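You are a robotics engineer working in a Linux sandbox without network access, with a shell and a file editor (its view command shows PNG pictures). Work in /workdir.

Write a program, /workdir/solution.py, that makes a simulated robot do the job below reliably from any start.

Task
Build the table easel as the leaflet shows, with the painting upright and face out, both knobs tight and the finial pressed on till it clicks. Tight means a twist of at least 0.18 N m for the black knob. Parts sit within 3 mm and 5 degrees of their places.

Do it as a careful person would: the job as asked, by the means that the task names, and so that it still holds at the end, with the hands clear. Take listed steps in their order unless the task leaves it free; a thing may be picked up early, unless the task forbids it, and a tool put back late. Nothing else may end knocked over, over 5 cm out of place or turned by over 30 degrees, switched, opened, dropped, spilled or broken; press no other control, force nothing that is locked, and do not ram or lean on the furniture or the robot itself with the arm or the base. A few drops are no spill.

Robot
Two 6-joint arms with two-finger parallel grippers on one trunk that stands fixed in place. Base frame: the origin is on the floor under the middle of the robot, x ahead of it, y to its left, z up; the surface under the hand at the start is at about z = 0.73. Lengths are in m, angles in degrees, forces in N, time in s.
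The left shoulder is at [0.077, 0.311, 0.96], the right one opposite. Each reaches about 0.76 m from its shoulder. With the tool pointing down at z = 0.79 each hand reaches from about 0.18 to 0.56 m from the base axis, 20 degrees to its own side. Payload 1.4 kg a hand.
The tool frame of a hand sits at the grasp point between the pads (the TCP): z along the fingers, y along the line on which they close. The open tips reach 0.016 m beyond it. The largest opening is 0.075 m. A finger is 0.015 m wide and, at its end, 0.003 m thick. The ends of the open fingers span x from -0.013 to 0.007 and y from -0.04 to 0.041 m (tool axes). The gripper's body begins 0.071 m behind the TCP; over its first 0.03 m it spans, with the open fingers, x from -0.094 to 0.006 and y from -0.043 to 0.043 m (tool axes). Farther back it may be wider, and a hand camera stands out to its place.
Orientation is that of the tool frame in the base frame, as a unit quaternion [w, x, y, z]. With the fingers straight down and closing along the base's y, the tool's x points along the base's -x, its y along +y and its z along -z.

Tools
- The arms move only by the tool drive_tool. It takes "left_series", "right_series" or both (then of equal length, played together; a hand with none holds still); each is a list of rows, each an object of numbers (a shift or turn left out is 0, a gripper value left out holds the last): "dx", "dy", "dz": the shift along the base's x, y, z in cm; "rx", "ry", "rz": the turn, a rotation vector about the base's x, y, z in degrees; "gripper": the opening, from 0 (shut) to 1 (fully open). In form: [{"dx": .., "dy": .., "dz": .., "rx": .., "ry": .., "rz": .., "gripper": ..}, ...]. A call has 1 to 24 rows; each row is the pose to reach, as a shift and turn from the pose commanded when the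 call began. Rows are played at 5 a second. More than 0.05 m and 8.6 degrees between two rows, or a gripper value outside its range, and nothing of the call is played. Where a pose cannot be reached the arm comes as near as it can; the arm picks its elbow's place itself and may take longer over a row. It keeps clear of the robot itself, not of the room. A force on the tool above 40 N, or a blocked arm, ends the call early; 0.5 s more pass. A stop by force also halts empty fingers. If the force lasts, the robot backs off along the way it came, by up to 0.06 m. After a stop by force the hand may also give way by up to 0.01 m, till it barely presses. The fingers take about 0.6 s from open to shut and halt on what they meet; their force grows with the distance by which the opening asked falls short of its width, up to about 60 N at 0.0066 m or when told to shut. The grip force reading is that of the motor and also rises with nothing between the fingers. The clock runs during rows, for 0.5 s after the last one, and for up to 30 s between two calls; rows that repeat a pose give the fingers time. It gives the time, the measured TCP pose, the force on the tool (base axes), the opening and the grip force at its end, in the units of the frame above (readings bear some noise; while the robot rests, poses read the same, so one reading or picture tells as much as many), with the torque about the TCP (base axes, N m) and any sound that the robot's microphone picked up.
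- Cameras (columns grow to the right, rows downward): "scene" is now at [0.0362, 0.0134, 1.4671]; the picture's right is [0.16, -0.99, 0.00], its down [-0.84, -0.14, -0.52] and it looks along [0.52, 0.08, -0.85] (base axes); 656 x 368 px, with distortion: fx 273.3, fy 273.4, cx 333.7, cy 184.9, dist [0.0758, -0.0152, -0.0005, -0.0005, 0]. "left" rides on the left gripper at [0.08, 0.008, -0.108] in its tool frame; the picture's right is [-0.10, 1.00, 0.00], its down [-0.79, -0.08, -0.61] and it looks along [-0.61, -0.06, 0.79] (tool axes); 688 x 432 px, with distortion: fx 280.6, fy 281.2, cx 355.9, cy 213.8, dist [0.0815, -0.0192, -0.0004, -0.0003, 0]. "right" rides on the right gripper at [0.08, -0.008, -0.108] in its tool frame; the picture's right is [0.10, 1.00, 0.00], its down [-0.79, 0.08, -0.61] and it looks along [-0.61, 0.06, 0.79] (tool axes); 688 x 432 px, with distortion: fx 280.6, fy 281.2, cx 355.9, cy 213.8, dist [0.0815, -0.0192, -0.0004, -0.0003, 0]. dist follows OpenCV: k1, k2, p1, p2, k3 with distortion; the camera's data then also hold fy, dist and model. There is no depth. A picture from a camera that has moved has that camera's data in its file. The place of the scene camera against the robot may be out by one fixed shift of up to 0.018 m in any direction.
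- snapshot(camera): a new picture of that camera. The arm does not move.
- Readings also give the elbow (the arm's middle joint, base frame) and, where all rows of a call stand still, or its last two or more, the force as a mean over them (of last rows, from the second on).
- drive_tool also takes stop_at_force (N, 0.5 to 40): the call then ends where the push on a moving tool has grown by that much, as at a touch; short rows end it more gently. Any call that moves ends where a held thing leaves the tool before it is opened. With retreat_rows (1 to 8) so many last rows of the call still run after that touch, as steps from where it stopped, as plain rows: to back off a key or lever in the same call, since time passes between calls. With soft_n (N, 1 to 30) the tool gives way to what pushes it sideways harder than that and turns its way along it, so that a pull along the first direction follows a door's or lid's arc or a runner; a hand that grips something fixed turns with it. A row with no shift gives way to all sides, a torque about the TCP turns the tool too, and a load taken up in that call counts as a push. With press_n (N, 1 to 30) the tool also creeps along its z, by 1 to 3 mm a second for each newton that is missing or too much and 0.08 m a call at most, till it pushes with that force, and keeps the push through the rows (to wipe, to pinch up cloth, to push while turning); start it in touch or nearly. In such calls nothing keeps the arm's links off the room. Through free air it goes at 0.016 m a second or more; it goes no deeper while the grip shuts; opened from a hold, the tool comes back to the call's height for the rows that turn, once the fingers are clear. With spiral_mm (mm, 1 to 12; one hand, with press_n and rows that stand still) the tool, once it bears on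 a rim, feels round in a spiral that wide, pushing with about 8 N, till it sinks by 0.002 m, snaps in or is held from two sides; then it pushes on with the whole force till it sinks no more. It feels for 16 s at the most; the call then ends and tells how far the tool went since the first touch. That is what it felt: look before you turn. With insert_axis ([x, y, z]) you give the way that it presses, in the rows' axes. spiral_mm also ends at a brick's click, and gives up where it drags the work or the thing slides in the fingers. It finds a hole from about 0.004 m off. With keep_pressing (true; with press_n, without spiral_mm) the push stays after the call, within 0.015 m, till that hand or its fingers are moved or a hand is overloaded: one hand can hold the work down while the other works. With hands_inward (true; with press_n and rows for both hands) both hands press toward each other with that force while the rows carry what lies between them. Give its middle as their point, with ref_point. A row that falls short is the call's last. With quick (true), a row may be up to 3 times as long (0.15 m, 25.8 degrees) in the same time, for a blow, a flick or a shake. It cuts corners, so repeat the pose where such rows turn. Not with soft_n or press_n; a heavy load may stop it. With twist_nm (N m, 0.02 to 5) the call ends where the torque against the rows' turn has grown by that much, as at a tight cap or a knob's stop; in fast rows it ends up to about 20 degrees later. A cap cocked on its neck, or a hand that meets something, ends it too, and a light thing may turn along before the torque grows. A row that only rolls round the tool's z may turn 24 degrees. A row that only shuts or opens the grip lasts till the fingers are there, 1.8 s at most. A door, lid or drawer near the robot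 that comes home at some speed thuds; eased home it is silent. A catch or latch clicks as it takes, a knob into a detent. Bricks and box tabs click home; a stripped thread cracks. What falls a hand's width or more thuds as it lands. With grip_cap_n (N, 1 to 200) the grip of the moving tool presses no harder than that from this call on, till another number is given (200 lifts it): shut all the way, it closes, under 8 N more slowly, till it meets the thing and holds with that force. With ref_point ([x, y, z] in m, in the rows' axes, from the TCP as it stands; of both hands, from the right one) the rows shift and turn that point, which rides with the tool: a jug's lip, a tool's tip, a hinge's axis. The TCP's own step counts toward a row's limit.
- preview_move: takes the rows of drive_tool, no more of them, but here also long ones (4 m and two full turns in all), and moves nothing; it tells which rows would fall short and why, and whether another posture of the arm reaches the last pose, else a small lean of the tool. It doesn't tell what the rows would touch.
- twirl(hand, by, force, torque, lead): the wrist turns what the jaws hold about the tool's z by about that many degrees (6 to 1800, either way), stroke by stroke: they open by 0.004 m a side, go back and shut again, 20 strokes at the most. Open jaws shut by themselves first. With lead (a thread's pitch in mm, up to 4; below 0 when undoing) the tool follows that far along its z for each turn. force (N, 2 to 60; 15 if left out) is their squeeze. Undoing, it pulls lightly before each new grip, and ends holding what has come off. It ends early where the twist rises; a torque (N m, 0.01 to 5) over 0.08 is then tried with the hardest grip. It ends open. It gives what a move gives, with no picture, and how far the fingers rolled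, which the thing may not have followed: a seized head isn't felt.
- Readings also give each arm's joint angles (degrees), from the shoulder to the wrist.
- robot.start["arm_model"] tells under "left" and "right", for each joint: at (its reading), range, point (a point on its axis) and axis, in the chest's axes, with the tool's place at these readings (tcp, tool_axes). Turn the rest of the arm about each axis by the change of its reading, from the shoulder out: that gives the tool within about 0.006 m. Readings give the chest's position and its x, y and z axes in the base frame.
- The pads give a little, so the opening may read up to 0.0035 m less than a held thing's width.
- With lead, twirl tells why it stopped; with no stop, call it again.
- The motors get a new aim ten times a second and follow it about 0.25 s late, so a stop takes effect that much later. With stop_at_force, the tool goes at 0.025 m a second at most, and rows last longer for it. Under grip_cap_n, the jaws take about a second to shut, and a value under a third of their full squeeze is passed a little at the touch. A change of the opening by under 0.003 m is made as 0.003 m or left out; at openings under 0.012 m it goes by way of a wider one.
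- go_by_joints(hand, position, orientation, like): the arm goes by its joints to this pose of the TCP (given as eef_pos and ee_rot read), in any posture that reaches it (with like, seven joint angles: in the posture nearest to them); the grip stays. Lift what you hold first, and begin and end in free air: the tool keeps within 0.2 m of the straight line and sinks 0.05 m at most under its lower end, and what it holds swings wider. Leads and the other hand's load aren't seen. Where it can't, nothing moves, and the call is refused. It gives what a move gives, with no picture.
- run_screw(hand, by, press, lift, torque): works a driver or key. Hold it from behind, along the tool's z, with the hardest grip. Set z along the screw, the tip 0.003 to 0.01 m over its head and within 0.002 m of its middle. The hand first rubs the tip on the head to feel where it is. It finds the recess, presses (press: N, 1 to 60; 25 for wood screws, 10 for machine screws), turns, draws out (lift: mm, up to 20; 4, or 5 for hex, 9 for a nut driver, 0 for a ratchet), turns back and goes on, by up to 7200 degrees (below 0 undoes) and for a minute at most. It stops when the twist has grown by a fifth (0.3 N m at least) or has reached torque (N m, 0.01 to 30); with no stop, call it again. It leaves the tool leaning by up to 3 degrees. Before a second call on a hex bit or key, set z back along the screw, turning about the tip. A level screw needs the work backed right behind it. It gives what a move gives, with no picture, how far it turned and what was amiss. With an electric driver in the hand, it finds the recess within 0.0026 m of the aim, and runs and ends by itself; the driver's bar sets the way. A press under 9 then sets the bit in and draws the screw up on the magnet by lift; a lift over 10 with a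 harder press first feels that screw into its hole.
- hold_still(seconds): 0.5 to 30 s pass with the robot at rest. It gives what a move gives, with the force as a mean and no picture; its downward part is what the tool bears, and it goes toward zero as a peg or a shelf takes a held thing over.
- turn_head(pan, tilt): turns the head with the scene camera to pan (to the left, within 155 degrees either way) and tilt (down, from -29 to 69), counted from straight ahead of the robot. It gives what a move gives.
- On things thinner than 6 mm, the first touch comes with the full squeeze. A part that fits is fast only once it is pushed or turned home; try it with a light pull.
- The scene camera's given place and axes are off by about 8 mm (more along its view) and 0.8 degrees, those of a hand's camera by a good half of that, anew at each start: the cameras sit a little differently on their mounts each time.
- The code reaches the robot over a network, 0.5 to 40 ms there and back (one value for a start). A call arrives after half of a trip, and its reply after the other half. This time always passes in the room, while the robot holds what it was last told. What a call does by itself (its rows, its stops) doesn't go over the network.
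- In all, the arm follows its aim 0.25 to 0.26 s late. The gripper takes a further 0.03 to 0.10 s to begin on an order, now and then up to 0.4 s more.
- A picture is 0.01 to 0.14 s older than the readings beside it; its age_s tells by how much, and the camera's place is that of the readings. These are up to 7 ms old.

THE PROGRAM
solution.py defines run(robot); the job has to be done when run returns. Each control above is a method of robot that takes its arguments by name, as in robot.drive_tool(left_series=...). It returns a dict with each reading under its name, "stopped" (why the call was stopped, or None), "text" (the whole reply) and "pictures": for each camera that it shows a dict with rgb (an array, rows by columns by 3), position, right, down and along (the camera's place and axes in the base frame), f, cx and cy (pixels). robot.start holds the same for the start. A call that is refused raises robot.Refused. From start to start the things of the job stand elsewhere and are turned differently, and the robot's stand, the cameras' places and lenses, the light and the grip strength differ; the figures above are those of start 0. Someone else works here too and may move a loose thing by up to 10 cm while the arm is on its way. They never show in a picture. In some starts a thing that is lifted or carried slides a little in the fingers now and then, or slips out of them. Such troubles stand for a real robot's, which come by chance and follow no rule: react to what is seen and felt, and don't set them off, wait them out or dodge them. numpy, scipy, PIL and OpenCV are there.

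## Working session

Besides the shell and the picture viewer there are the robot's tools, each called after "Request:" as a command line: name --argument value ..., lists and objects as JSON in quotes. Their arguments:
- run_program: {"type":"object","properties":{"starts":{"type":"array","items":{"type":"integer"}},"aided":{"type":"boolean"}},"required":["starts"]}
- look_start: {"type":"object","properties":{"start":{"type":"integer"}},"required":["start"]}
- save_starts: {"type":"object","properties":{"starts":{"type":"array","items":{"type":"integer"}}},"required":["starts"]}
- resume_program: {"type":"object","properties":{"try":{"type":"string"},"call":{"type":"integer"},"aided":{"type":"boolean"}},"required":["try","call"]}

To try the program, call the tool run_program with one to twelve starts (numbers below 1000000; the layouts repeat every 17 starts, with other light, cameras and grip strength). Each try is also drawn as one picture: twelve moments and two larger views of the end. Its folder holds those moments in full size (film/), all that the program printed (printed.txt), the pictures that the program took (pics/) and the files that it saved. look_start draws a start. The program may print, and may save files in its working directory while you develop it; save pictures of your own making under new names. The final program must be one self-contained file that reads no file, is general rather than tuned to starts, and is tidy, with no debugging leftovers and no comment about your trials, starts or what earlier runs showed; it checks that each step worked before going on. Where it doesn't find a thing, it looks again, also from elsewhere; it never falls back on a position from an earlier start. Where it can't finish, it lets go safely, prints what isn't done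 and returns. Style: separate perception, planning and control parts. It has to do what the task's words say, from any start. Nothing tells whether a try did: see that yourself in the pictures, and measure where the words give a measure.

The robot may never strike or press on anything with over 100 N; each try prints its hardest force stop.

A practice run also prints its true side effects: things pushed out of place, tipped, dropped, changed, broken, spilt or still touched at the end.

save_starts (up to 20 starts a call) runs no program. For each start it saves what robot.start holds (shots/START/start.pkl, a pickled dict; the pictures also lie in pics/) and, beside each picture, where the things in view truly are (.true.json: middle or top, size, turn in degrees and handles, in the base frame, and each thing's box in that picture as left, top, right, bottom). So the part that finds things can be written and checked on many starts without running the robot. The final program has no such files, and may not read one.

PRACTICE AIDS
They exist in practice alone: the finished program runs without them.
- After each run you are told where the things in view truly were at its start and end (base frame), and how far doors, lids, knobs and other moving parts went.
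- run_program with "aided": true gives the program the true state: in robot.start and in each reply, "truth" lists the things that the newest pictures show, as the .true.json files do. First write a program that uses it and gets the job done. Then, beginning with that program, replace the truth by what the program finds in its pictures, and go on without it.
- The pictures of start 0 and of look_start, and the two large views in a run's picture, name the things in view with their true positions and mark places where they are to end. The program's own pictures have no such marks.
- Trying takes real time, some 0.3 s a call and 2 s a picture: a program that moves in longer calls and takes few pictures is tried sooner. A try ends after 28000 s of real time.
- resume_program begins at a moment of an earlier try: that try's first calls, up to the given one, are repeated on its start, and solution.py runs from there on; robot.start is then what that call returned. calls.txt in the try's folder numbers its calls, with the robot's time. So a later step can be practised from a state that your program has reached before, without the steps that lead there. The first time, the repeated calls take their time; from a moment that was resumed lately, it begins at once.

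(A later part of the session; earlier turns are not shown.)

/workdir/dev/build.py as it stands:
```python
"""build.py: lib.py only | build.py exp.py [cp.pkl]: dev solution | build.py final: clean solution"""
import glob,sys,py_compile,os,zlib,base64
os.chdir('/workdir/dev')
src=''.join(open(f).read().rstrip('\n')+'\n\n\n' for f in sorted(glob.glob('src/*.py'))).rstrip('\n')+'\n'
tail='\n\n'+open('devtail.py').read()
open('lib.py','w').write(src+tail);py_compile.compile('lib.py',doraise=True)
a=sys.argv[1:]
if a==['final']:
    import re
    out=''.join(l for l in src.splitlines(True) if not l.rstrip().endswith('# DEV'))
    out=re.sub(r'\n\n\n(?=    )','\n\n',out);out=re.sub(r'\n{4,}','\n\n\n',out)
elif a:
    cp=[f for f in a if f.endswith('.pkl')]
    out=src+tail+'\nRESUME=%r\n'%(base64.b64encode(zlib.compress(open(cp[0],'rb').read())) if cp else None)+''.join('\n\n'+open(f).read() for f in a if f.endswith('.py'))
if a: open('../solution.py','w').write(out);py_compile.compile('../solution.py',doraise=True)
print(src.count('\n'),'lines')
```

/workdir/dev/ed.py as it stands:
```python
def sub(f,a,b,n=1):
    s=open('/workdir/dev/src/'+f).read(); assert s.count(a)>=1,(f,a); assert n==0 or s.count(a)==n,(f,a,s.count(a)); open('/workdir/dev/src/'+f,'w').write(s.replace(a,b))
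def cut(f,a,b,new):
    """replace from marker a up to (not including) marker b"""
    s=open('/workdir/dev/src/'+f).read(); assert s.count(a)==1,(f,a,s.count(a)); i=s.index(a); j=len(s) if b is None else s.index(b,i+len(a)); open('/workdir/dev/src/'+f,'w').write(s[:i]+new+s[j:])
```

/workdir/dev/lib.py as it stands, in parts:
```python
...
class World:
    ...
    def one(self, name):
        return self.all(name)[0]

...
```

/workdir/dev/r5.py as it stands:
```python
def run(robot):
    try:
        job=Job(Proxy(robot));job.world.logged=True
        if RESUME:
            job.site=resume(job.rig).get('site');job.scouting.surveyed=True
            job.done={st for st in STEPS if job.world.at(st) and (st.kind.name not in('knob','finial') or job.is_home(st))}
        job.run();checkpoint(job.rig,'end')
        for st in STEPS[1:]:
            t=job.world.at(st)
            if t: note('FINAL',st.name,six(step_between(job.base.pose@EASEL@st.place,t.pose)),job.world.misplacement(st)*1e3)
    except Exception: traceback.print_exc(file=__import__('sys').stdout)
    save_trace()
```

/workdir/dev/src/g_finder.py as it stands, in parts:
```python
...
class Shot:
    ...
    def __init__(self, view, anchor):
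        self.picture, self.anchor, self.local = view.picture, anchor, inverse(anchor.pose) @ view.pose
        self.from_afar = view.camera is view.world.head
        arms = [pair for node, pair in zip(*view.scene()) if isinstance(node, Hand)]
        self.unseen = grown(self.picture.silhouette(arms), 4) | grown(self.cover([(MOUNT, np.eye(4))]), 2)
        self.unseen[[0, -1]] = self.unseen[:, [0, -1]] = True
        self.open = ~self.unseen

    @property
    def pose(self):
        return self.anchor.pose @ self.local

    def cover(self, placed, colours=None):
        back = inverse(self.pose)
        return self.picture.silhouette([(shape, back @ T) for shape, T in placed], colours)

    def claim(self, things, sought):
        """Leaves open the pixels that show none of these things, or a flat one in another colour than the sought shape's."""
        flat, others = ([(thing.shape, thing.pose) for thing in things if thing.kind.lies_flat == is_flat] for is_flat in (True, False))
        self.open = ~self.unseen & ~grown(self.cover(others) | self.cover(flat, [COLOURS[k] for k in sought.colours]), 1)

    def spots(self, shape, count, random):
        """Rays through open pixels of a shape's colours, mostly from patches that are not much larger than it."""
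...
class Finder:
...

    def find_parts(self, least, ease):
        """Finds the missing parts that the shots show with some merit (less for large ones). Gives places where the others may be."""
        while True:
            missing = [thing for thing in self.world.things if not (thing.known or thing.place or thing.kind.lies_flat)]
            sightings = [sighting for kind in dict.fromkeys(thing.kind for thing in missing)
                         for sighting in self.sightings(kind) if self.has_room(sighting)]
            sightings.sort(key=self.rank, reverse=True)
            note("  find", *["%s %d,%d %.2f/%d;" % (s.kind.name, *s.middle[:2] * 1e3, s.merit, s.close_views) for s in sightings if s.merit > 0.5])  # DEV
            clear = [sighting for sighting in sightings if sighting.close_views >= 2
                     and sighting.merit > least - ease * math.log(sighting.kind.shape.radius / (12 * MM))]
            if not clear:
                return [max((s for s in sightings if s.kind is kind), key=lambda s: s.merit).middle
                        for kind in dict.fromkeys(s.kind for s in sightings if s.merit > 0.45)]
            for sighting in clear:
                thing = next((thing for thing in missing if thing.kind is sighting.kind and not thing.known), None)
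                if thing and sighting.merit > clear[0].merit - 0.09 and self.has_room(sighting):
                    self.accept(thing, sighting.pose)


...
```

View /tmp/lk.png

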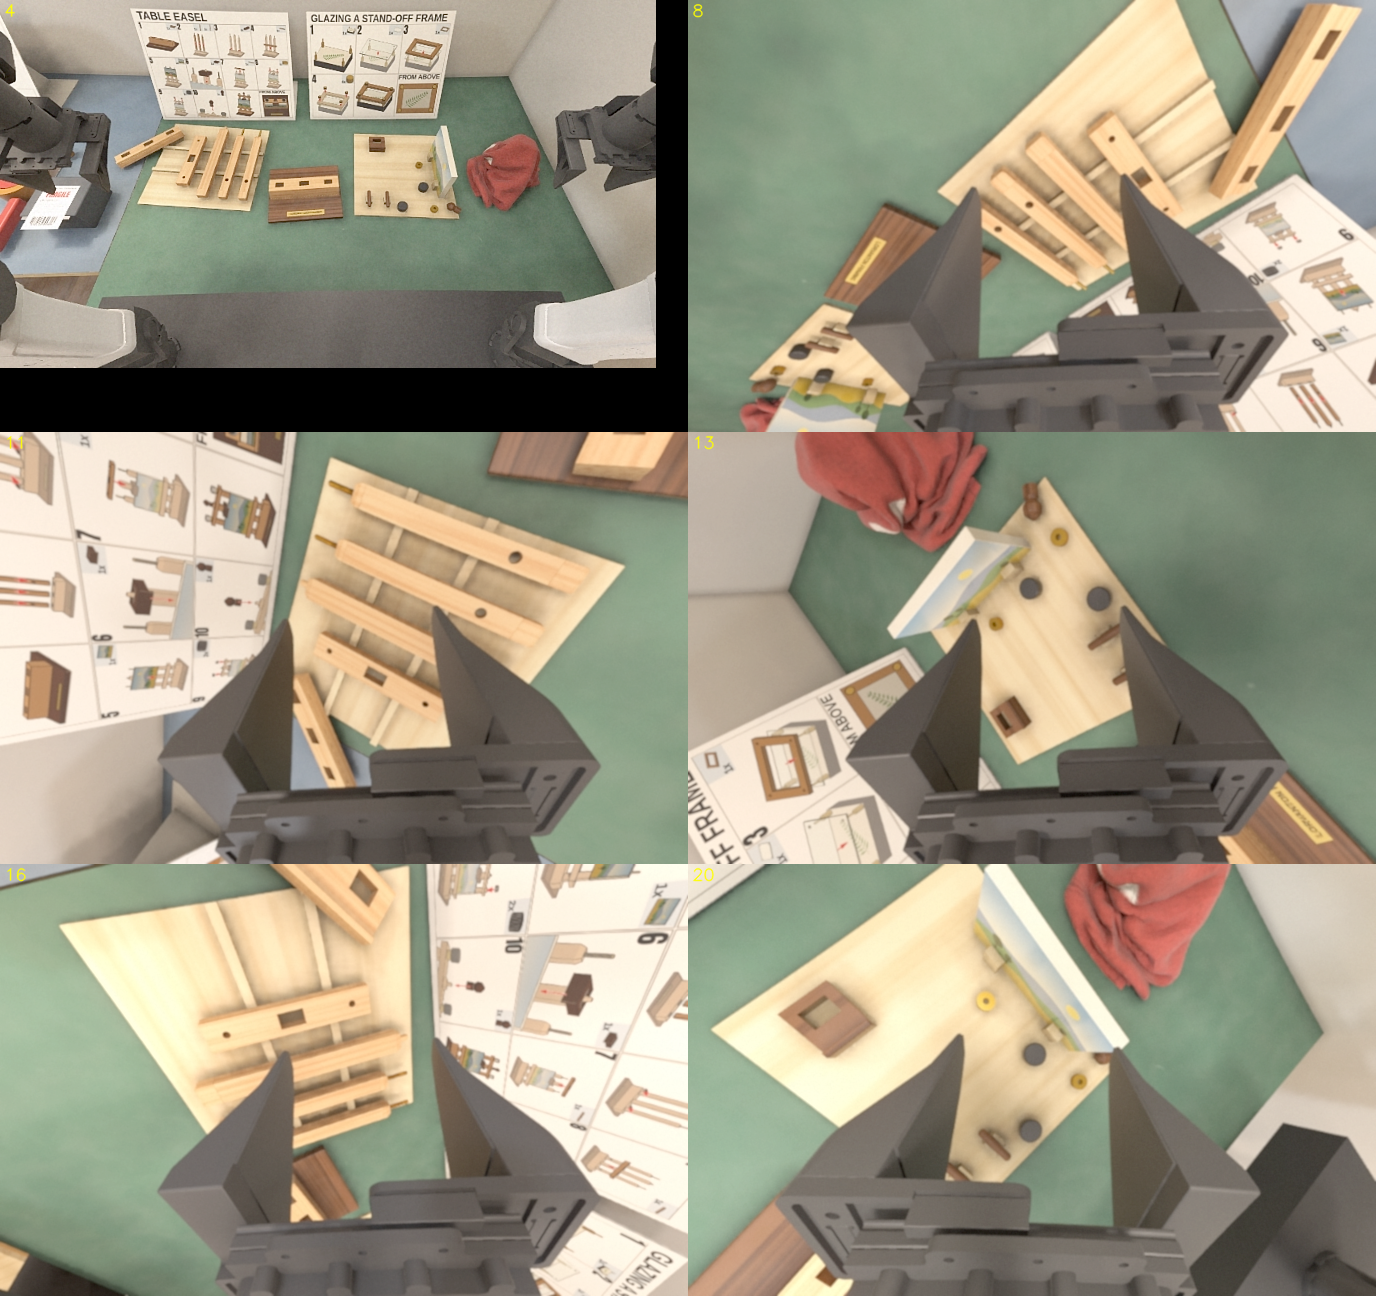

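```bash
cd /workdir/dev; cat > e1.py <<'E'
from ed import *
sub('g_finder.py','''    def find_parts(self, least, ease):''','''    @property
    def sought(self):
        """The missing loose parts. The rail waits till the ledge is known, whose top looks much like it."""
        return [thing for thing in self.world.things if not (thing.known or thing.place or thing.kind.lies_flat)
                and (thing.kind.name != "rail" or self.world.one("ledge").known)]

    def find_parts(self, least, ease):''')
sub('g_finder.py','''            missing = [thing for thing in self.world.things if not (thing.known or thing.place or thing.kind.lies_flat)]
''','''            missing = self.sought
''')
E
python e1.py; python build.py r5.py
```

```text
3933 lines
```

Request:
run_program --starts '[81,82,75,83]' --aided true

```text
start 81: the program ran to its end; ended at 2309 s after 918 calls; force stops 0; side effects: none; picture: runs/035_start81/film.png
truly, at the start (base frame, m): easel base middle [0.455, -0.029, 0.756], turned -88.0 degrees; easel upright middle [0.566, 0.131, 0.752], turned -83.0 degrees; stop peg middle [0.435, -0.189, 0.749], turned -92.0 degrees; brass collar middle [0.51, -0.192, 0.74], turned -92.0 degrees; easel upright middle [0.56, 0.185, 0.752], turned -83.0 degrees; stop peg middle [0.433, -0.239, 0.749], turned -92.0 degrees; brass collar middle [0.517, -0.285, 0.74], turned -152.0 degrees; easel mast middle [0.555, 0.241, 0.752], turned -83.0 degrees; easel ledge middle [0.553, 0.411, 0.754], turned -145.0 degrees; top rail middle [0.541, 0.302, 0.751], turned 7.0 degrees; landscape painting middle [0.528, -0.393, 0.791], turned 178.0 degrees; canvas holder middle [0.631, -0.226, 0.746], turned 88.0 degrees; black knob middle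 [0.579, -0.288, 0.744], turned 78.0 degrees; black knob middle [0.509, -0.456, 0.738], turned 62.0 degrees; walnut finial middle [0.327, -0.283, 0.741], turned 16.0 degrees; shipping label middle [0.383, 0.561, 0.805], turned -90.0 degrees
truly, at the end (base frame, m): easel base middle [0.357, 0.002, 0.756], turned 156.0 degrees; easel upright middle [0.407, -0.047, 0.869], turned -24.0 degrees; stop peg middle [0.412, -0.036, 0.799], turned 159.0 degrees; brass collar middle [0.51, -0.192, 0.74], turned -92.0 degrees; easel upright middle [0.287, 0.007, 0.869], turned -24.0 degrees; easel mast middle [0.347, -0.02, 0.87], turned 156.0 degrees; easel ledge middle [0.354, -0.004, 0.815], turned 156.0 degrees; top rail middle [0.542, 0.302, 0.751], turned 7.0 degrees; landscape painting middle [0.536, -0.288, 0.756], turned 171.0 degrees; canvas holder middle [0.631, -0.226, 0.746], turned 88.0 degrees; black knob middle [0.509, -0.456, 0.738], turned 62.0 degrees; walnut finial middle [0.327, -0.283, 0.741], turned 16.0 degrees; shipping label middle [0.383, 0.561, 0.805], turned -90.0 degrees; label feeder middle [0.409, 0.561, 0.767], turned -90.0 degrees; red team shirt middle [0.516, -0.589, 0.765], its own corners (two of the hem, then the upper outer ends) [[0.436, -0.583, 0.732], [0.515, -0.563, 0.731], [0.534, -0.687, 0.731], [0.456, -0.516, 0.733]], the middle of its top edge [0.608, -0.641, 0.732], 18% lying open; fittings board middle [0.532, -0.293, 0.745], turned -92.0 degrees
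truly, parts that move: brown carton right wall turns from 90 (shut) to 0 (open) degrees: 2 at the start, 2 to 2 on the way, 2 at the end; brown carton right bottom flap turns from 90 (shut) to 0 (open) degrees: -0 at the start, -0 to -0 on the way, -0 at the end; brown carton back wall turns from 90 (shut) to 0 (open) degrees: 178 at the start, 178 to 178 on the way, 178 at the end; brown carton back top flap turns from 90 (shut) to 0 (open) degrees: 0 at the start, 0 to 0 on the way, 0 at the end; brown carton right top flap turns from 90 (shut) to 0 (open) degrees: -0 at the start, -0 to -0 on the way, -0 at the end; brown carton back bottom flap turns from 90 (shut) to 0 (open) degrees: 0 at the start, 0 to 0 on the way, 0 at the end
ledge: the ledge slipped out of the fingers
painting: the painting slipped out of the fingers
painting: the collar was not found
painting: the collar was not found
painting: the collar was not found
painting: the collar was not found
painting: the collar was not found
painting: the collar was not found
painting: the collar was not found
painting: the collar was not found
painting: the collar was not found
Giving up: the collar was not found
Not done: painting, holder, rail, left collar, right collar, left knob, right knob, finial

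start 82: the program ran to its end; ended at 2055 s after 994 calls; force stops 0; side effects: none; picture: runs/035_start82/film.png
truly, at the start (base frame, m): easel base middle [0.5, 0.068, 0.756], turned -90.0 degrees; easel upright middle [0.562, 0.225, 0.752], turned -88.0 degrees; stop peg middle [0.432, -0.092, 0.749], turned -91.0 degrees; brass collar middle [0.523, -0.228, 0.74], turned -159.0 degrees; easel upright middle [0.561, 0.279, 0.752], turned -88.0 degrees; stop peg middle [0.431, -0.142, 0.749], turned -91.0 degrees; easel mast middle [0.56, 0.335, 0.752], turned -88.0 degrees; easel ledge middle [0.539, 0.5, 0.754], turned -24.0 degrees; top rail middle [0.551, 0.397, 0.751], turned 2.0 degrees; landscape painting middle [0.527, -0.294, 0.791], turned 179.0 degrees; canvas holder middle [0.628, -0.126, 0.746], turned 89.0 degrees; black knob middle [0.387, -0.221, 0.744], turned 134.0 degrees; black knob middle [0.448, -0.358, 0.738], turned 21.0 degrees; walnut finial middle [0.523, -0.167, 0.747], turned 75.0 degrees; red team shirt middle [0.516, -0.489, 0.765], its own corners (two of the hem, then the upper outer ends) [[0.436, -0.483, 0.732], [0.515, -0.463, 0.731], [0.534, -0.587, 0.731], [0.456, -0.416, 0.733]], the middle of its top edge [0.608, -0.541, 0.732], 18% lying open; shipping label middle [0.383, 0.661, 0.805], turned -90.0 degrees
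truly, at the end (base frame, m): easel base middle [0.282, 0.057, 0.756], turned 179.0 degrees; easel upright middle [0.217, 0.033, 0.869], turned -1.0 degrees; easel mast middle [0.282, 0.032, 0.87], turned 179.0 degrees; easel ledge middle [0.283, 0.05, 0.815], turned 179.0 degrees; top rail middle [0.282, 0.013, 0.968], turned -1.0 degrees; landscape painting middle [0.282, 0.048, 0.874], turned 179.0 degrees; canvas holder middle [0.283, 0.028, 0.931], turned 179.0 degrees; black knob middle [0.347, 0.008, 0.992], turned -46.0 degrees; black knob middle [0.217, 0.01, 0.992], turned 133.0 degrees; walnut finial middle [0.282, 0.007, 1.001], turned -90.0 degrees; shipping label middle [0.383, 0.661, 0.805], turned -90.0 degrees; red team shirt middle [0.516, -0.489, 0.765], its own corners (two of the hem, then the upper outer ends) [[0.436, -0.483, 0.732], [0.515, -0.463, 0.731], [0.534, -0.587, 0.731], [0.456, -0.416, 0.733]], the middle of its top edge [0.608, -0.541, 0.732], 18% lying open; label feeder middle [0.409, 0.661, 0.767], turned -90.0 degrees; ribbed parts board middle [0.553, 0.352, 0.737], turned -88.0 degrees; fittings board middle [0.53, -0.194, 0.745], turned -91.0 degrees
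mast: the mast slipped out of the fingers
mast: the right arm did not get where it was sent
ledge: the right arm has no free way
left peg: no hand can reach the left peg
The easel is built.

start 75: the program ran to its end; ended at 2355 s after 1097 calls; force stops 0; side effects: te finial is still touched; picture: runs/035_start75/film.png
truly, at the start (base frame, m): easel base middle [0.513, 0.111, 0.756], turned 6.0 degrees; easel upright middle [0.53, 0.244, 0.752], turned -90.0 degrees; stop peg middle [0.433, -0.109, 0.749], turned -90.0 degrees; brass collar middle [0.374, -0.106, 0.734], turned 118.0 degrees; easel upright middle [0.53, 0.298, 0.752], turned -90.0 degrees; stop peg middle [0.433, -0.159, 0.749], turned -90.0 degrees; brass collar middle [0.466, -0.346, 0.74], turned 149.0 degrees; easel mast middle [0.531, 0.354, 0.752], turned -90.0 degrees; easel ledge middle [0.467, 0.509, 0.753], turned -166.0 degrees; top rail middle [0.525, 0.417, 0.751], turned 0.0 degrees; landscape painting middle [0.533, -0.309, 0.791], turned 180.0 degrees; canvas holder middle [0.63, -0.139, 0.746], turned 90.0 degrees; black knob middle [0.417, -0.199, 0.744], turned 11.0 degrees; black knob middle [0.6, -0.226, 0.744], turned -96.0 degrees; shipping label middle [0.383, 0.661, 0.805], turned -90.0 degrees; label feeder middle [0.409, 0.661, 0.767], turned -90.0 degrees
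truly, at the end (base frame, m): easel base middle [0.468, 0.066, 0.756], turned -160.0 degrees; easel upright middle [0.414, 0.02, 0.869], turned -160.0 degrees; easel upright middle [0.538, 0.065, 0.869], turned -159.0 degrees; stop peg middle [0.534, 0.076, 0.798], turned -153.0 degrees; brass collar middle [0.421, 0.001, 0.98], turned 163.0 degrees; easel mast middle [0.476, 0.042, 0.87], turned -160.0 degrees; easel ledge middle [0.47, 0.059, 0.815], turned -160.0 degrees; top rail middle [0.482, 0.025, 0.968], turned -161.0 degrees; landscape painting middle [0.471, 0.058, 0.874], turned -160.0 degrees; canvas holder middle [0.478, 0.039, 0.93], turned -160.0 degrees; black knob middle [0.422, -0.001, 0.992], turned 160.0 degrees; black knob middle [0.545, 0.044, 0.992], turned -40.0 degrees; walnut finial middle [0.314, -0.42, 1.026], turned 68.0 degrees; shipping label middle [0.383, 0.661, 0.805], turned -90.0 degrees; red team shirt middle [0.516, -0.489, 0.765], its own corners (two of the hem, then the upper outer ends) [[0.436, -0.483, 0.732], [0.515, -0.463, 0.731], [0.534, -0.587, 0.731], [0.456, -0.416, 0.733]], the middle of its top edge [0.608, -0.541, 0.732], 18% lying open; label feeder middle [0.409, 0.661, 0.767], turned -90.0 degrees
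holder: the holder is not where it was
rail: the rail does not go home
left knob: the knob is not where it was
left knob: the left arm cannot reach that far
left knob: the left knob binds above its seat
left knob: the left knob binds above its seat
finial: the right arm did not get where it was sent
finial: the finial seems to be out of reach
finial: the finial seems to be out of reach
finial: the finial seems to be out of reach
finial: the finial seems to be out of reach
finial: the finial seems to be out of reach
finial: the finial seems to be out of reach
finial: the finial seems to be out of reach
finial: the finial seems to be out of reach
finial: the finial seems to be out of reach
Giving up: the finial seems to be out of reach
Not done: finial

start 83: the program ran to its end; ended at 2349 s after 1125 calls; force stops 0; side effects: none; picture: runs/035_start83/film.png
truly, at the start (base frame, m): easel base middle [0.391, 0.157, 0.756], turned 13.0 degrees; easel upright middle [0.538, 0.31, 0.752], turned -90.0 degrees; stop peg middle [0.433, -0.009, 0.749], turned -90.0 degrees; brass collar middle [0.539, -0.03, 0.74], turned 0.0 degrees; easel upright middle [0.537, 0.364, 0.752], turned -90.0 degrees; stop peg middle [0.433, -0.059, 0.749], turned -90.0 degrees; brass collar middle [0.38, -0.046, 0.738], turned -57.0 degrees; easel mast middle [0.538, 0.42, 0.752], turned -90.0 degrees; easel ledge middle [0.58, 0.574, 0.754], turned 5.0 degrees; top rail middle [0.633, 0.495, 0.747], turned 177.0 degrees; landscape painting middle [0.533, -0.209, 0.791], turned -180.0 degrees; canvas holder middle [0.63, -0.039, 0.746], turned 90.0 degrees; black knob middle [0.38, -0.249, 0.742], turned -179.0 degrees; black knob middle [0.561, 0.017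, 0.744], turned 114.0 degrees; walnut finial middle [0.563, -0.281, 0.741], turned -96.0 degrees; shipping label middle [0.383, 0.761, 0.805], turned -90.0 degrees
truly, at the end (base frame, m): easel base middle [0.402, 0.131, 0.756], turned 170.0 degrees; easel upright middle [0.334, 0.119, 0.869], turned 170.0 degrees; stop peg middle [0.465, 0.108, 0.799], turned 155.0 degrees; easel upright middle [0.463, 0.095, 0.869], turned -10.0 degrees; stop peg middle [0.336, 0.132, 0.799], turned 167.0 degrees; easel mast middle [0.398, 0.107, 0.87], turned 170.0 degrees; easel ledge middle [0.401, 0.125, 0.815], turned 169.0 degrees; top rail middle [0.395, 0.088, 0.968], turned 170.0 degrees; landscape painting middle [0.399, 0.123, 0.874], turned 169.0 degrees; canvas holder middle [0.398, 0.103, 0.931], turned 169.0 degrees; black knob middle [0.33, 0.096, 0.992], turned -137.0 degrees; black knob middle [0.458, 0.073, 0.992], turned 176.0 degrees; walnut finial middle [0.394, 0.083, 1.001], turned 123.0 degrees; red team shirt middle [0.516, -0.389, 0.765], its own corners (two of the hem, then the upper outer ends) [[0.436, -0.383, 0.732], [0.515, -0.363, 0.731], [0.534, -0.487, 0.731], [0.456, -0.316, 0.733]], the middle of its top edge [0.609, -0.441, 0.732], 18% lying open; ribbed parts board middle [0.543, 0.443, 0.737], turned -92.0 degrees; shipping label middle [0.383, 0.761, 0.805], turned -90.0 degrees
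base: the finial was not found
ledge: the left arm was stopped: out of reach, approached as far as the arm can: row 4 (row 4: the arm would meet the other arm; short by 0.037 m and 4.0 degrees)
ledge: the left arm was stopped: out of reach, approached as far as the arm can: row 2 (row 2: the arm would meet the other arm; short by 0.014 m and 2.0 degrees)
ledge: the left arm was stopped: out of reach, approached as far as the arm can: row 2 (row 2: the arm would meet the other arm; short by 0.012 m and 2.0 degrees)
ledge: the left arm was stopped: out of reach, approached as far as the arm can: row 3 (row 3: the arm would meet the other arm; short by 0.013 m and 4.0 degrees)
ledge: the left arm was stopped: out of reach, approached as far as the arm can: row 1 (row 1: the arm would meet the other arm; short by 0.007 m and 1.0 degrees)
ledge: the left arm was stopped: out of reach, approached as far as the arm can: row 1 (row 1: the arm would meet the other arm; short by 0.007 m and 1.0 degrees)
The easel is built.
```

View /workdir/runs/035_start81/film.png

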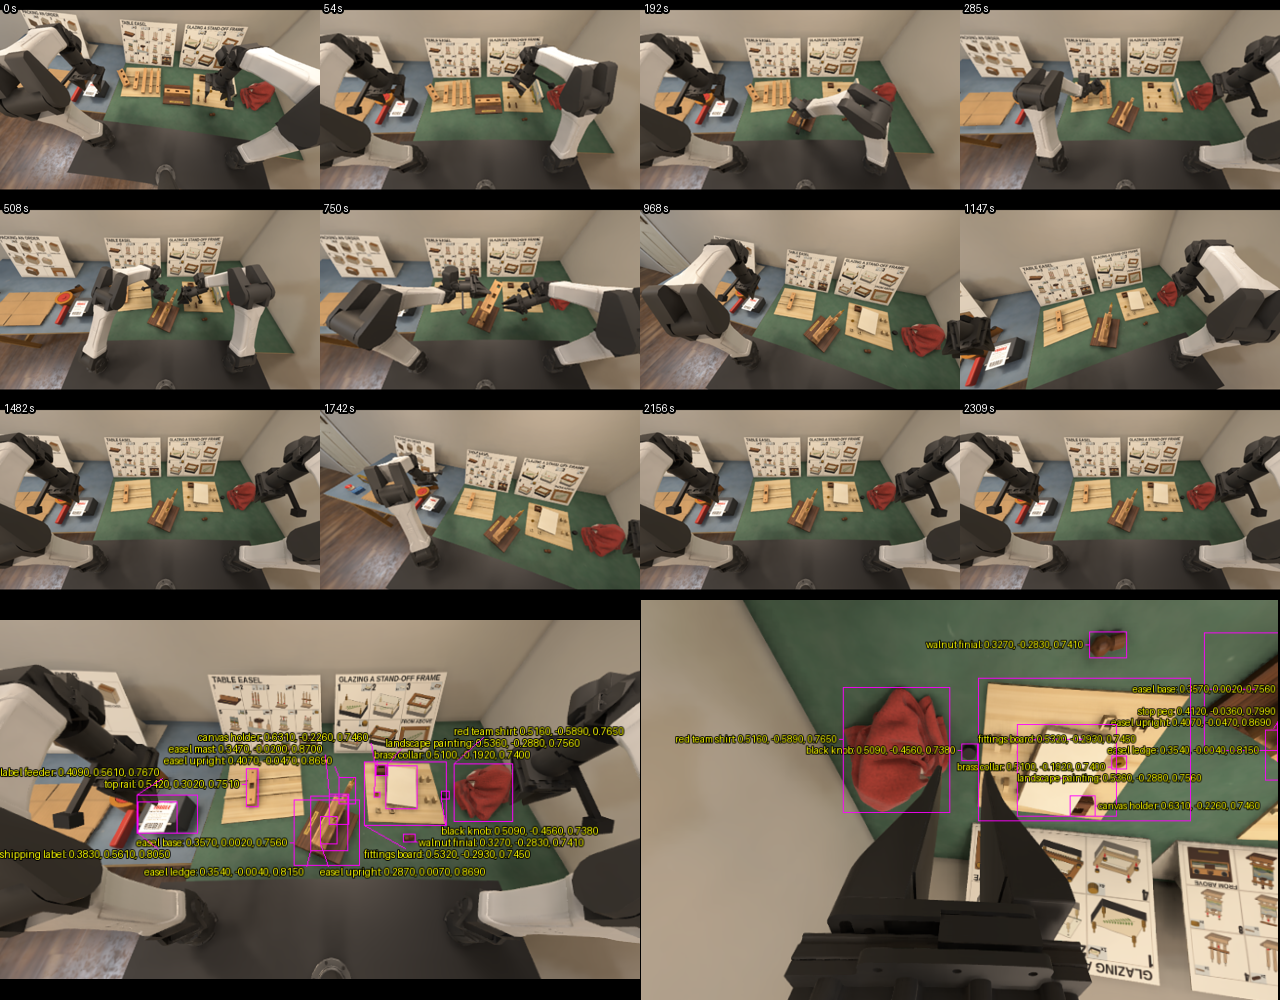

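```bash
cd /workdir/runs; for d in 02[5-9]_* 03*_*; do echo -n "$d: "; grep -h -o "the [a-z]* slipped" $d/printed.txt | awk '{printf $2" "}'; echo -n " | "; grep -c "  grip" $d/log.txt; done 2>/dev/null | awk '$NF>3' | tr '\n' ';'; echo; awk '/STEP painting/{f=1} f' 035_start81/log.txt | grep -v -E "overview" | cut -c1-170 | head -40; sed -n '/def make_painting/,/^$/p;/def make_board/,/^$/p' ../dev/src/c1_parts.py
```

```text
026_start0:  | 16;026_start1: upright  | 6;026_start2: mast mast  | 26;026_start4:  | 19;027_start20:  | 21;027_start22: painting  | 22;027_start25:  | 7;027_start33:  | 18;031_start28:  | 28;031_start39:  | 28;032_start28:  | 22;032_start37: upright ledge  | 11;032_start42:  | 6;032_start44:  | 21;033_start57:  | 19;033_start59:  | 7;033_start60:  | 22;033_start63:  | 6;034_start64:  | 8;034_start65:  | 10;034_start76:  | 19;034_start80:  | 19;035_start75:  | 19;035_start81: ledge painting  | 13;035_start82: mast  | 21;035_start83:  | 22;
 763.8 STEP painting
 763.8   head #378 19.0 [0.77]
 763.8  route painting 0.8 right goal [  6.  -0. 104.] [-0.5   0.   -0.87] [-0. -1.  0.] [0.361, 0.004, 0.822]
 776.1   look right #382 7 bad: [] [('painting', 0.91, '[-0.3 1.0 0.3|0.0 -0.0 0.2]')]
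 778.1   look right #384 7 bad: [] [('painting', 0.89, '[0.2 -0.1 -0.1|-0.0 -0.0 0.1]')]
 781.8   reach [0.2 0.6 -0.2|-0.0 -0.0 -0.1]
 782.7   grip 0.0155 0.016 35.1
 785.1   look right #389 6 bad: [] [('painting', 0.75, '[-0.5 0.1 -0.0|0.1 0.1 -0.1]')]
 785.1  route painting 0.5 right goal [  7.  -0. 104.] [-0.5  -0.   -0.87] [ 0. -1.  0.] [0.361, 0.004, 0.822]
 785.1 CHECKPOINT 389 holding painting
 787.8   STOP right stopped in row 6 (right hand): the held thing left the tool; the commanded pose is now the measured one None [ 0.62 22.31 82.19 40.99 88.88  8.53] [ 2
 789.3 SETBACK the painting slipped out of the fingers
 789.3 STEP painting
 800.6   TRUE #398 [0.357, 0.002] 156.0 ('peg', [-66, 1, 22])
 800.6   look left #398 8 bad: ['collar', 'knob'] []
 810.1   TRUE #401 [0.357, 0.002] 156.0
 810.1   look left #401 10 bad: ['knob', 'collar'] []
 818.5   look left #404 5 bad: ['collar', 'knob'] []
 826.9   look left #407 5 bad: ['collar', 'knob'] []
 835.7   look left #410 6 bad: ['collar', 'knob'] []
 846.8   TRUE #414 [0.357, 0.002] 156.0 ('peg', [-66, 1, 22])
 846.8   look right #414 5 bad: ['holder', 'collar', 'knob'] []
 851.1   TRUE #416 [0.357, 0.002] 156.0
 851.1   look right #416 4 bad: ['collar', 'knob'] []
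 856.0   look right #418 5 bad: ['knob', 'collar'] []
 861.3   find painting 540,-287 0.77/8; painting 505,-312 0.51/8; knob 367,547 0.56/0;
 861.3   find knob 598,-256 0.58/2; knob 563,-250 0.53/2; knob 585,-265 0.51/2;
 861.3   find knob 599,-256 0.59/2; knob 580,-253 0.58/2; knob 560,-250 0.54/2;
 861.3   find
 870.5   look left #421 7 bad: [] []
 873.6   TRUE #423 [0.357, 0.002] 156.0 ('peg', [66, -2, 22])
 873.6   look left #423 2 bad: [] []
 877.8   TRUE #425 [0.357, 0.002] 156.0
 877.8   look left #425 3 bad: [] []
 883.8   look right #428 2 bad: [] []
 887.4   TRUE #430 [0.357, 0.002] 156.0 ('peg', [-66, 1, 22]) ('peg', [66, -2, 22])
 887.4   look right #430 7 bad: [] []
 891.0   TRUE #432 [0.357, 0.002] 156.0
 891.0   look right #432 0 bad: [] []
 894.3   find collar 588,752 0.59/1; collar 584,734 0.53/1; collar 606,749 0.50/1;
def make_painting():
    shape = Shape().block(170, 15.7, 0, 110, colour="canvas", ends=(0.3, 1))
    shape.paint(None, (-86, -9, -1), (86, -7.5, 111))
    shape.paint("sky", (-86, -9, 80), (30, -7.5, 108)).paint("field", (-86, -9, 2), (86, -7.5, 32))
    grips = [((x, 0, 99), Y, 16, abs(x) / 50) for x in range(-70, 71, 14)]
    grips += [((x, 0, z), Y, 16, 2.0) for x in (-74, 74) for z in (30, 55, 80)]
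    grips += [((x, 0, 11), Y, 16, 2.0) for x in (-40, 0, 40)]
    return Kind("painting", shape, rests=[np.eye(4), turn_x(-90 * DEG), turn_x(90 * DEG)],
                grips=grips, ends=[(-85, 0, 30), (85, 0, 30)], mass=0.06, squeeze=4 * MM)

def make_board():
    """The fittings board, with the pegs' cradles at -y and the painting's blocks at +x."""
    shape = Shape().block(280, 290, 0, 5.8, colour="birch", ends=(0.3, 1))
    for x, (side, width, top) in itertools.product((-100, -50), ((-7, 3, 19), (0, 11, 14), (7, 3, 19))):
        shape.block(width, 20, 5.8, top, x + side, -100, trust=0)
    for y, side in itertools.product((-45, 45), (-12, 12)):
        shape.block(6, 20, 5.8, 34, 100 + side, y, trust=0)
    return Kind("board", shape)
```

```bash
cd /workdir/dev; python tp.py 035_start82 035_start83 035_start75; cd ../runs; grep -E "site \[|route base|CHECKPOINT [0-9]+ [^h]|SETBACK" 035_start75/log.txt | cut -c1-110 | head -48; grep TRUE 035_start75/log.txt | awk '{k=$4 $5 $6; if(k!=p){printf "%s %s%s %s; ", $1,$4,$5,$6}; p=k}' | cut -c1-1800
```

```text
035_start82 last call 994
   paint 412:1.0 835:-0.2 994:-0.2
   peg+1 312:-9.9 317:-0.8 679:0.3 839:1.5 977:0.4 994:-0.6
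   peg-1 273:-2.8 275:-0.6 565:1.3 881:-0.6 994:0.3
035_start83 last call 1125
   paint 468:1.0 876:2.1 890:0.9 928:2.4 956:3.5 960:1.4 972:2.6 974:0.8 1125:1.6
   peg+1 341:-6.7 343:-1.8 459:-0.6 1001:1.5 1110:0.3 1116:-0.8 1125:-0.8
   peg-1 295:-4.8 306:-0.8 609:0.3 762:5.4 777:0.3 787:-1.6 993:2.3 1011:0.2 1017:-1.8 1066:0.2 1125:-0.8
035_start75 last call 1095
   paint 399:2.8 402:-0.2 1095:-0.1
   peg+1 303:-4.0 307:-1.2 365:-0.0 397:1.5 911:-0.6 1046:0.6 1051:0.6
   peg-1 257:-12.6 259:-11.4 261:-3.3 265:-2.1 269:-1.0 402:0.6 413:-0.6 629:0.6 1051:1.7
  97.9 CHECKPOINT 35 surveyed
  97.9   site [0.44 0.06] -168 42.1
  97.9  route base 2.1 left table [-6.  6. 39.] [ 0.5  -0.15 -0.85] [-0.    0.98 -0.17] [0.358, 0.069, 0.73]
 131.7  route base 1.8 left table [-6.  6. 40.] [ 0.5  -0.15 -0.85] [ 0.    0.98 -0.17] [0.305, 0.06, 0.73]
 145.9  route base 0.3 right goal [ 6.  6. 39.] [-0.5  -0.15 -0.85] [-0.   -0.98  0.17] [0.44, 0.06, 0.73]
 164.6  route base 0.0 right goal [ 5.  6. 39.] [-0.5  -0.15 -0.85] [ 0.   -0.99  0.17] [0.44, 0.06, 0.73]
 176.3 CHECKPOINT 69 base
 301.6 CHECKPOINT 137 mast
 361.8 CHECKPOINT 172 left upright
 422.6 CHECKPOINT 210 right upright
 555.9 CHECKPOINT 275 left peg
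 628.6 CHECKPOINT 314 right peg
 732.9 CHECKPOINT 371 ledge
 806.4 CHECKPOINT 410 painting
 822.2 SETBACK the holder is not where it was
1121.5 SETBACK the rail does not go home
1121.5 CHECKPOINT 576 rail
1169.2 CHECKPOINT 606 left collar
1211.2 CHECKPOINT 634 right collar
1236.4 CHECKPOINT 645 right peg
1269.4 SETBACK the knob is not where it was
1408.6 CHECKPOINT 721 threaded
1746.1 SETBACK the left arm cannot reach that far
1746.1 CHECKPOINT 837 threaded
1774.5 SETBACK the left knob binds above its seat
1774.5 CHECKPOINT 853 threaded
1797.5 SETBACK the left knob binds above its seat
1797.5 CHECKPOINT 866 threaded
1816.7 CHECKPOINT 877 left knob
1888.4 CHECKPOINT 916 right peg
1942.1 CHECKPOINT 948 threaded
2228.4 CHECKPOINT 1037 right knob
2324.7 SETBACK the right arm did not get where it was sent
2324.7 SETBACK the finial seems to be out of reach
2324.7 SETBACK the finial seems to be out of reach
2324.7 SETBACK the finial seems to be out of reach
2324.7 SETBACK the finial seems to be out of reach
2324.7 SETBACK the finial seems to be out of reach
2324.7 SETBACK the finial seems to be out of reach
2324.7 SETBACK the finial seems to be out of reach
2324.7 SETBACK the finial seems to be out of reach
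2324.7 SETBACK the finial seems to be out of reach
2355.1 CHECKPOINT 1095 end
2.3 [0.513,0.111] 6.0; 131.7 [0.511,0.111] 6.0; 135.5 [0.383,0.072] -52.0; 138.4 [0.312,0.067] -99.0; 140.6 [0.312,0.065] -100.0; 168.9 [0.445,0.067] -167.0; 171.0 [0.447,0.064] -168.0; 173.9 [0.448,0.066] -167.0; 249.3 [0.447,0.068] -166.0; 265.5 [0.446,0.07] -166.0; 409.7 [0.445,0.072] -166.0; 485.4 [0.445,0.072] -167.0; 526.1 [0.446,0.071] -167.0; 743.1 [0.468,0.067] -158.0; 1134.6 [0.468,0.067] -159.0; 1762.3 [0.468,0.066] -160.0; 
```

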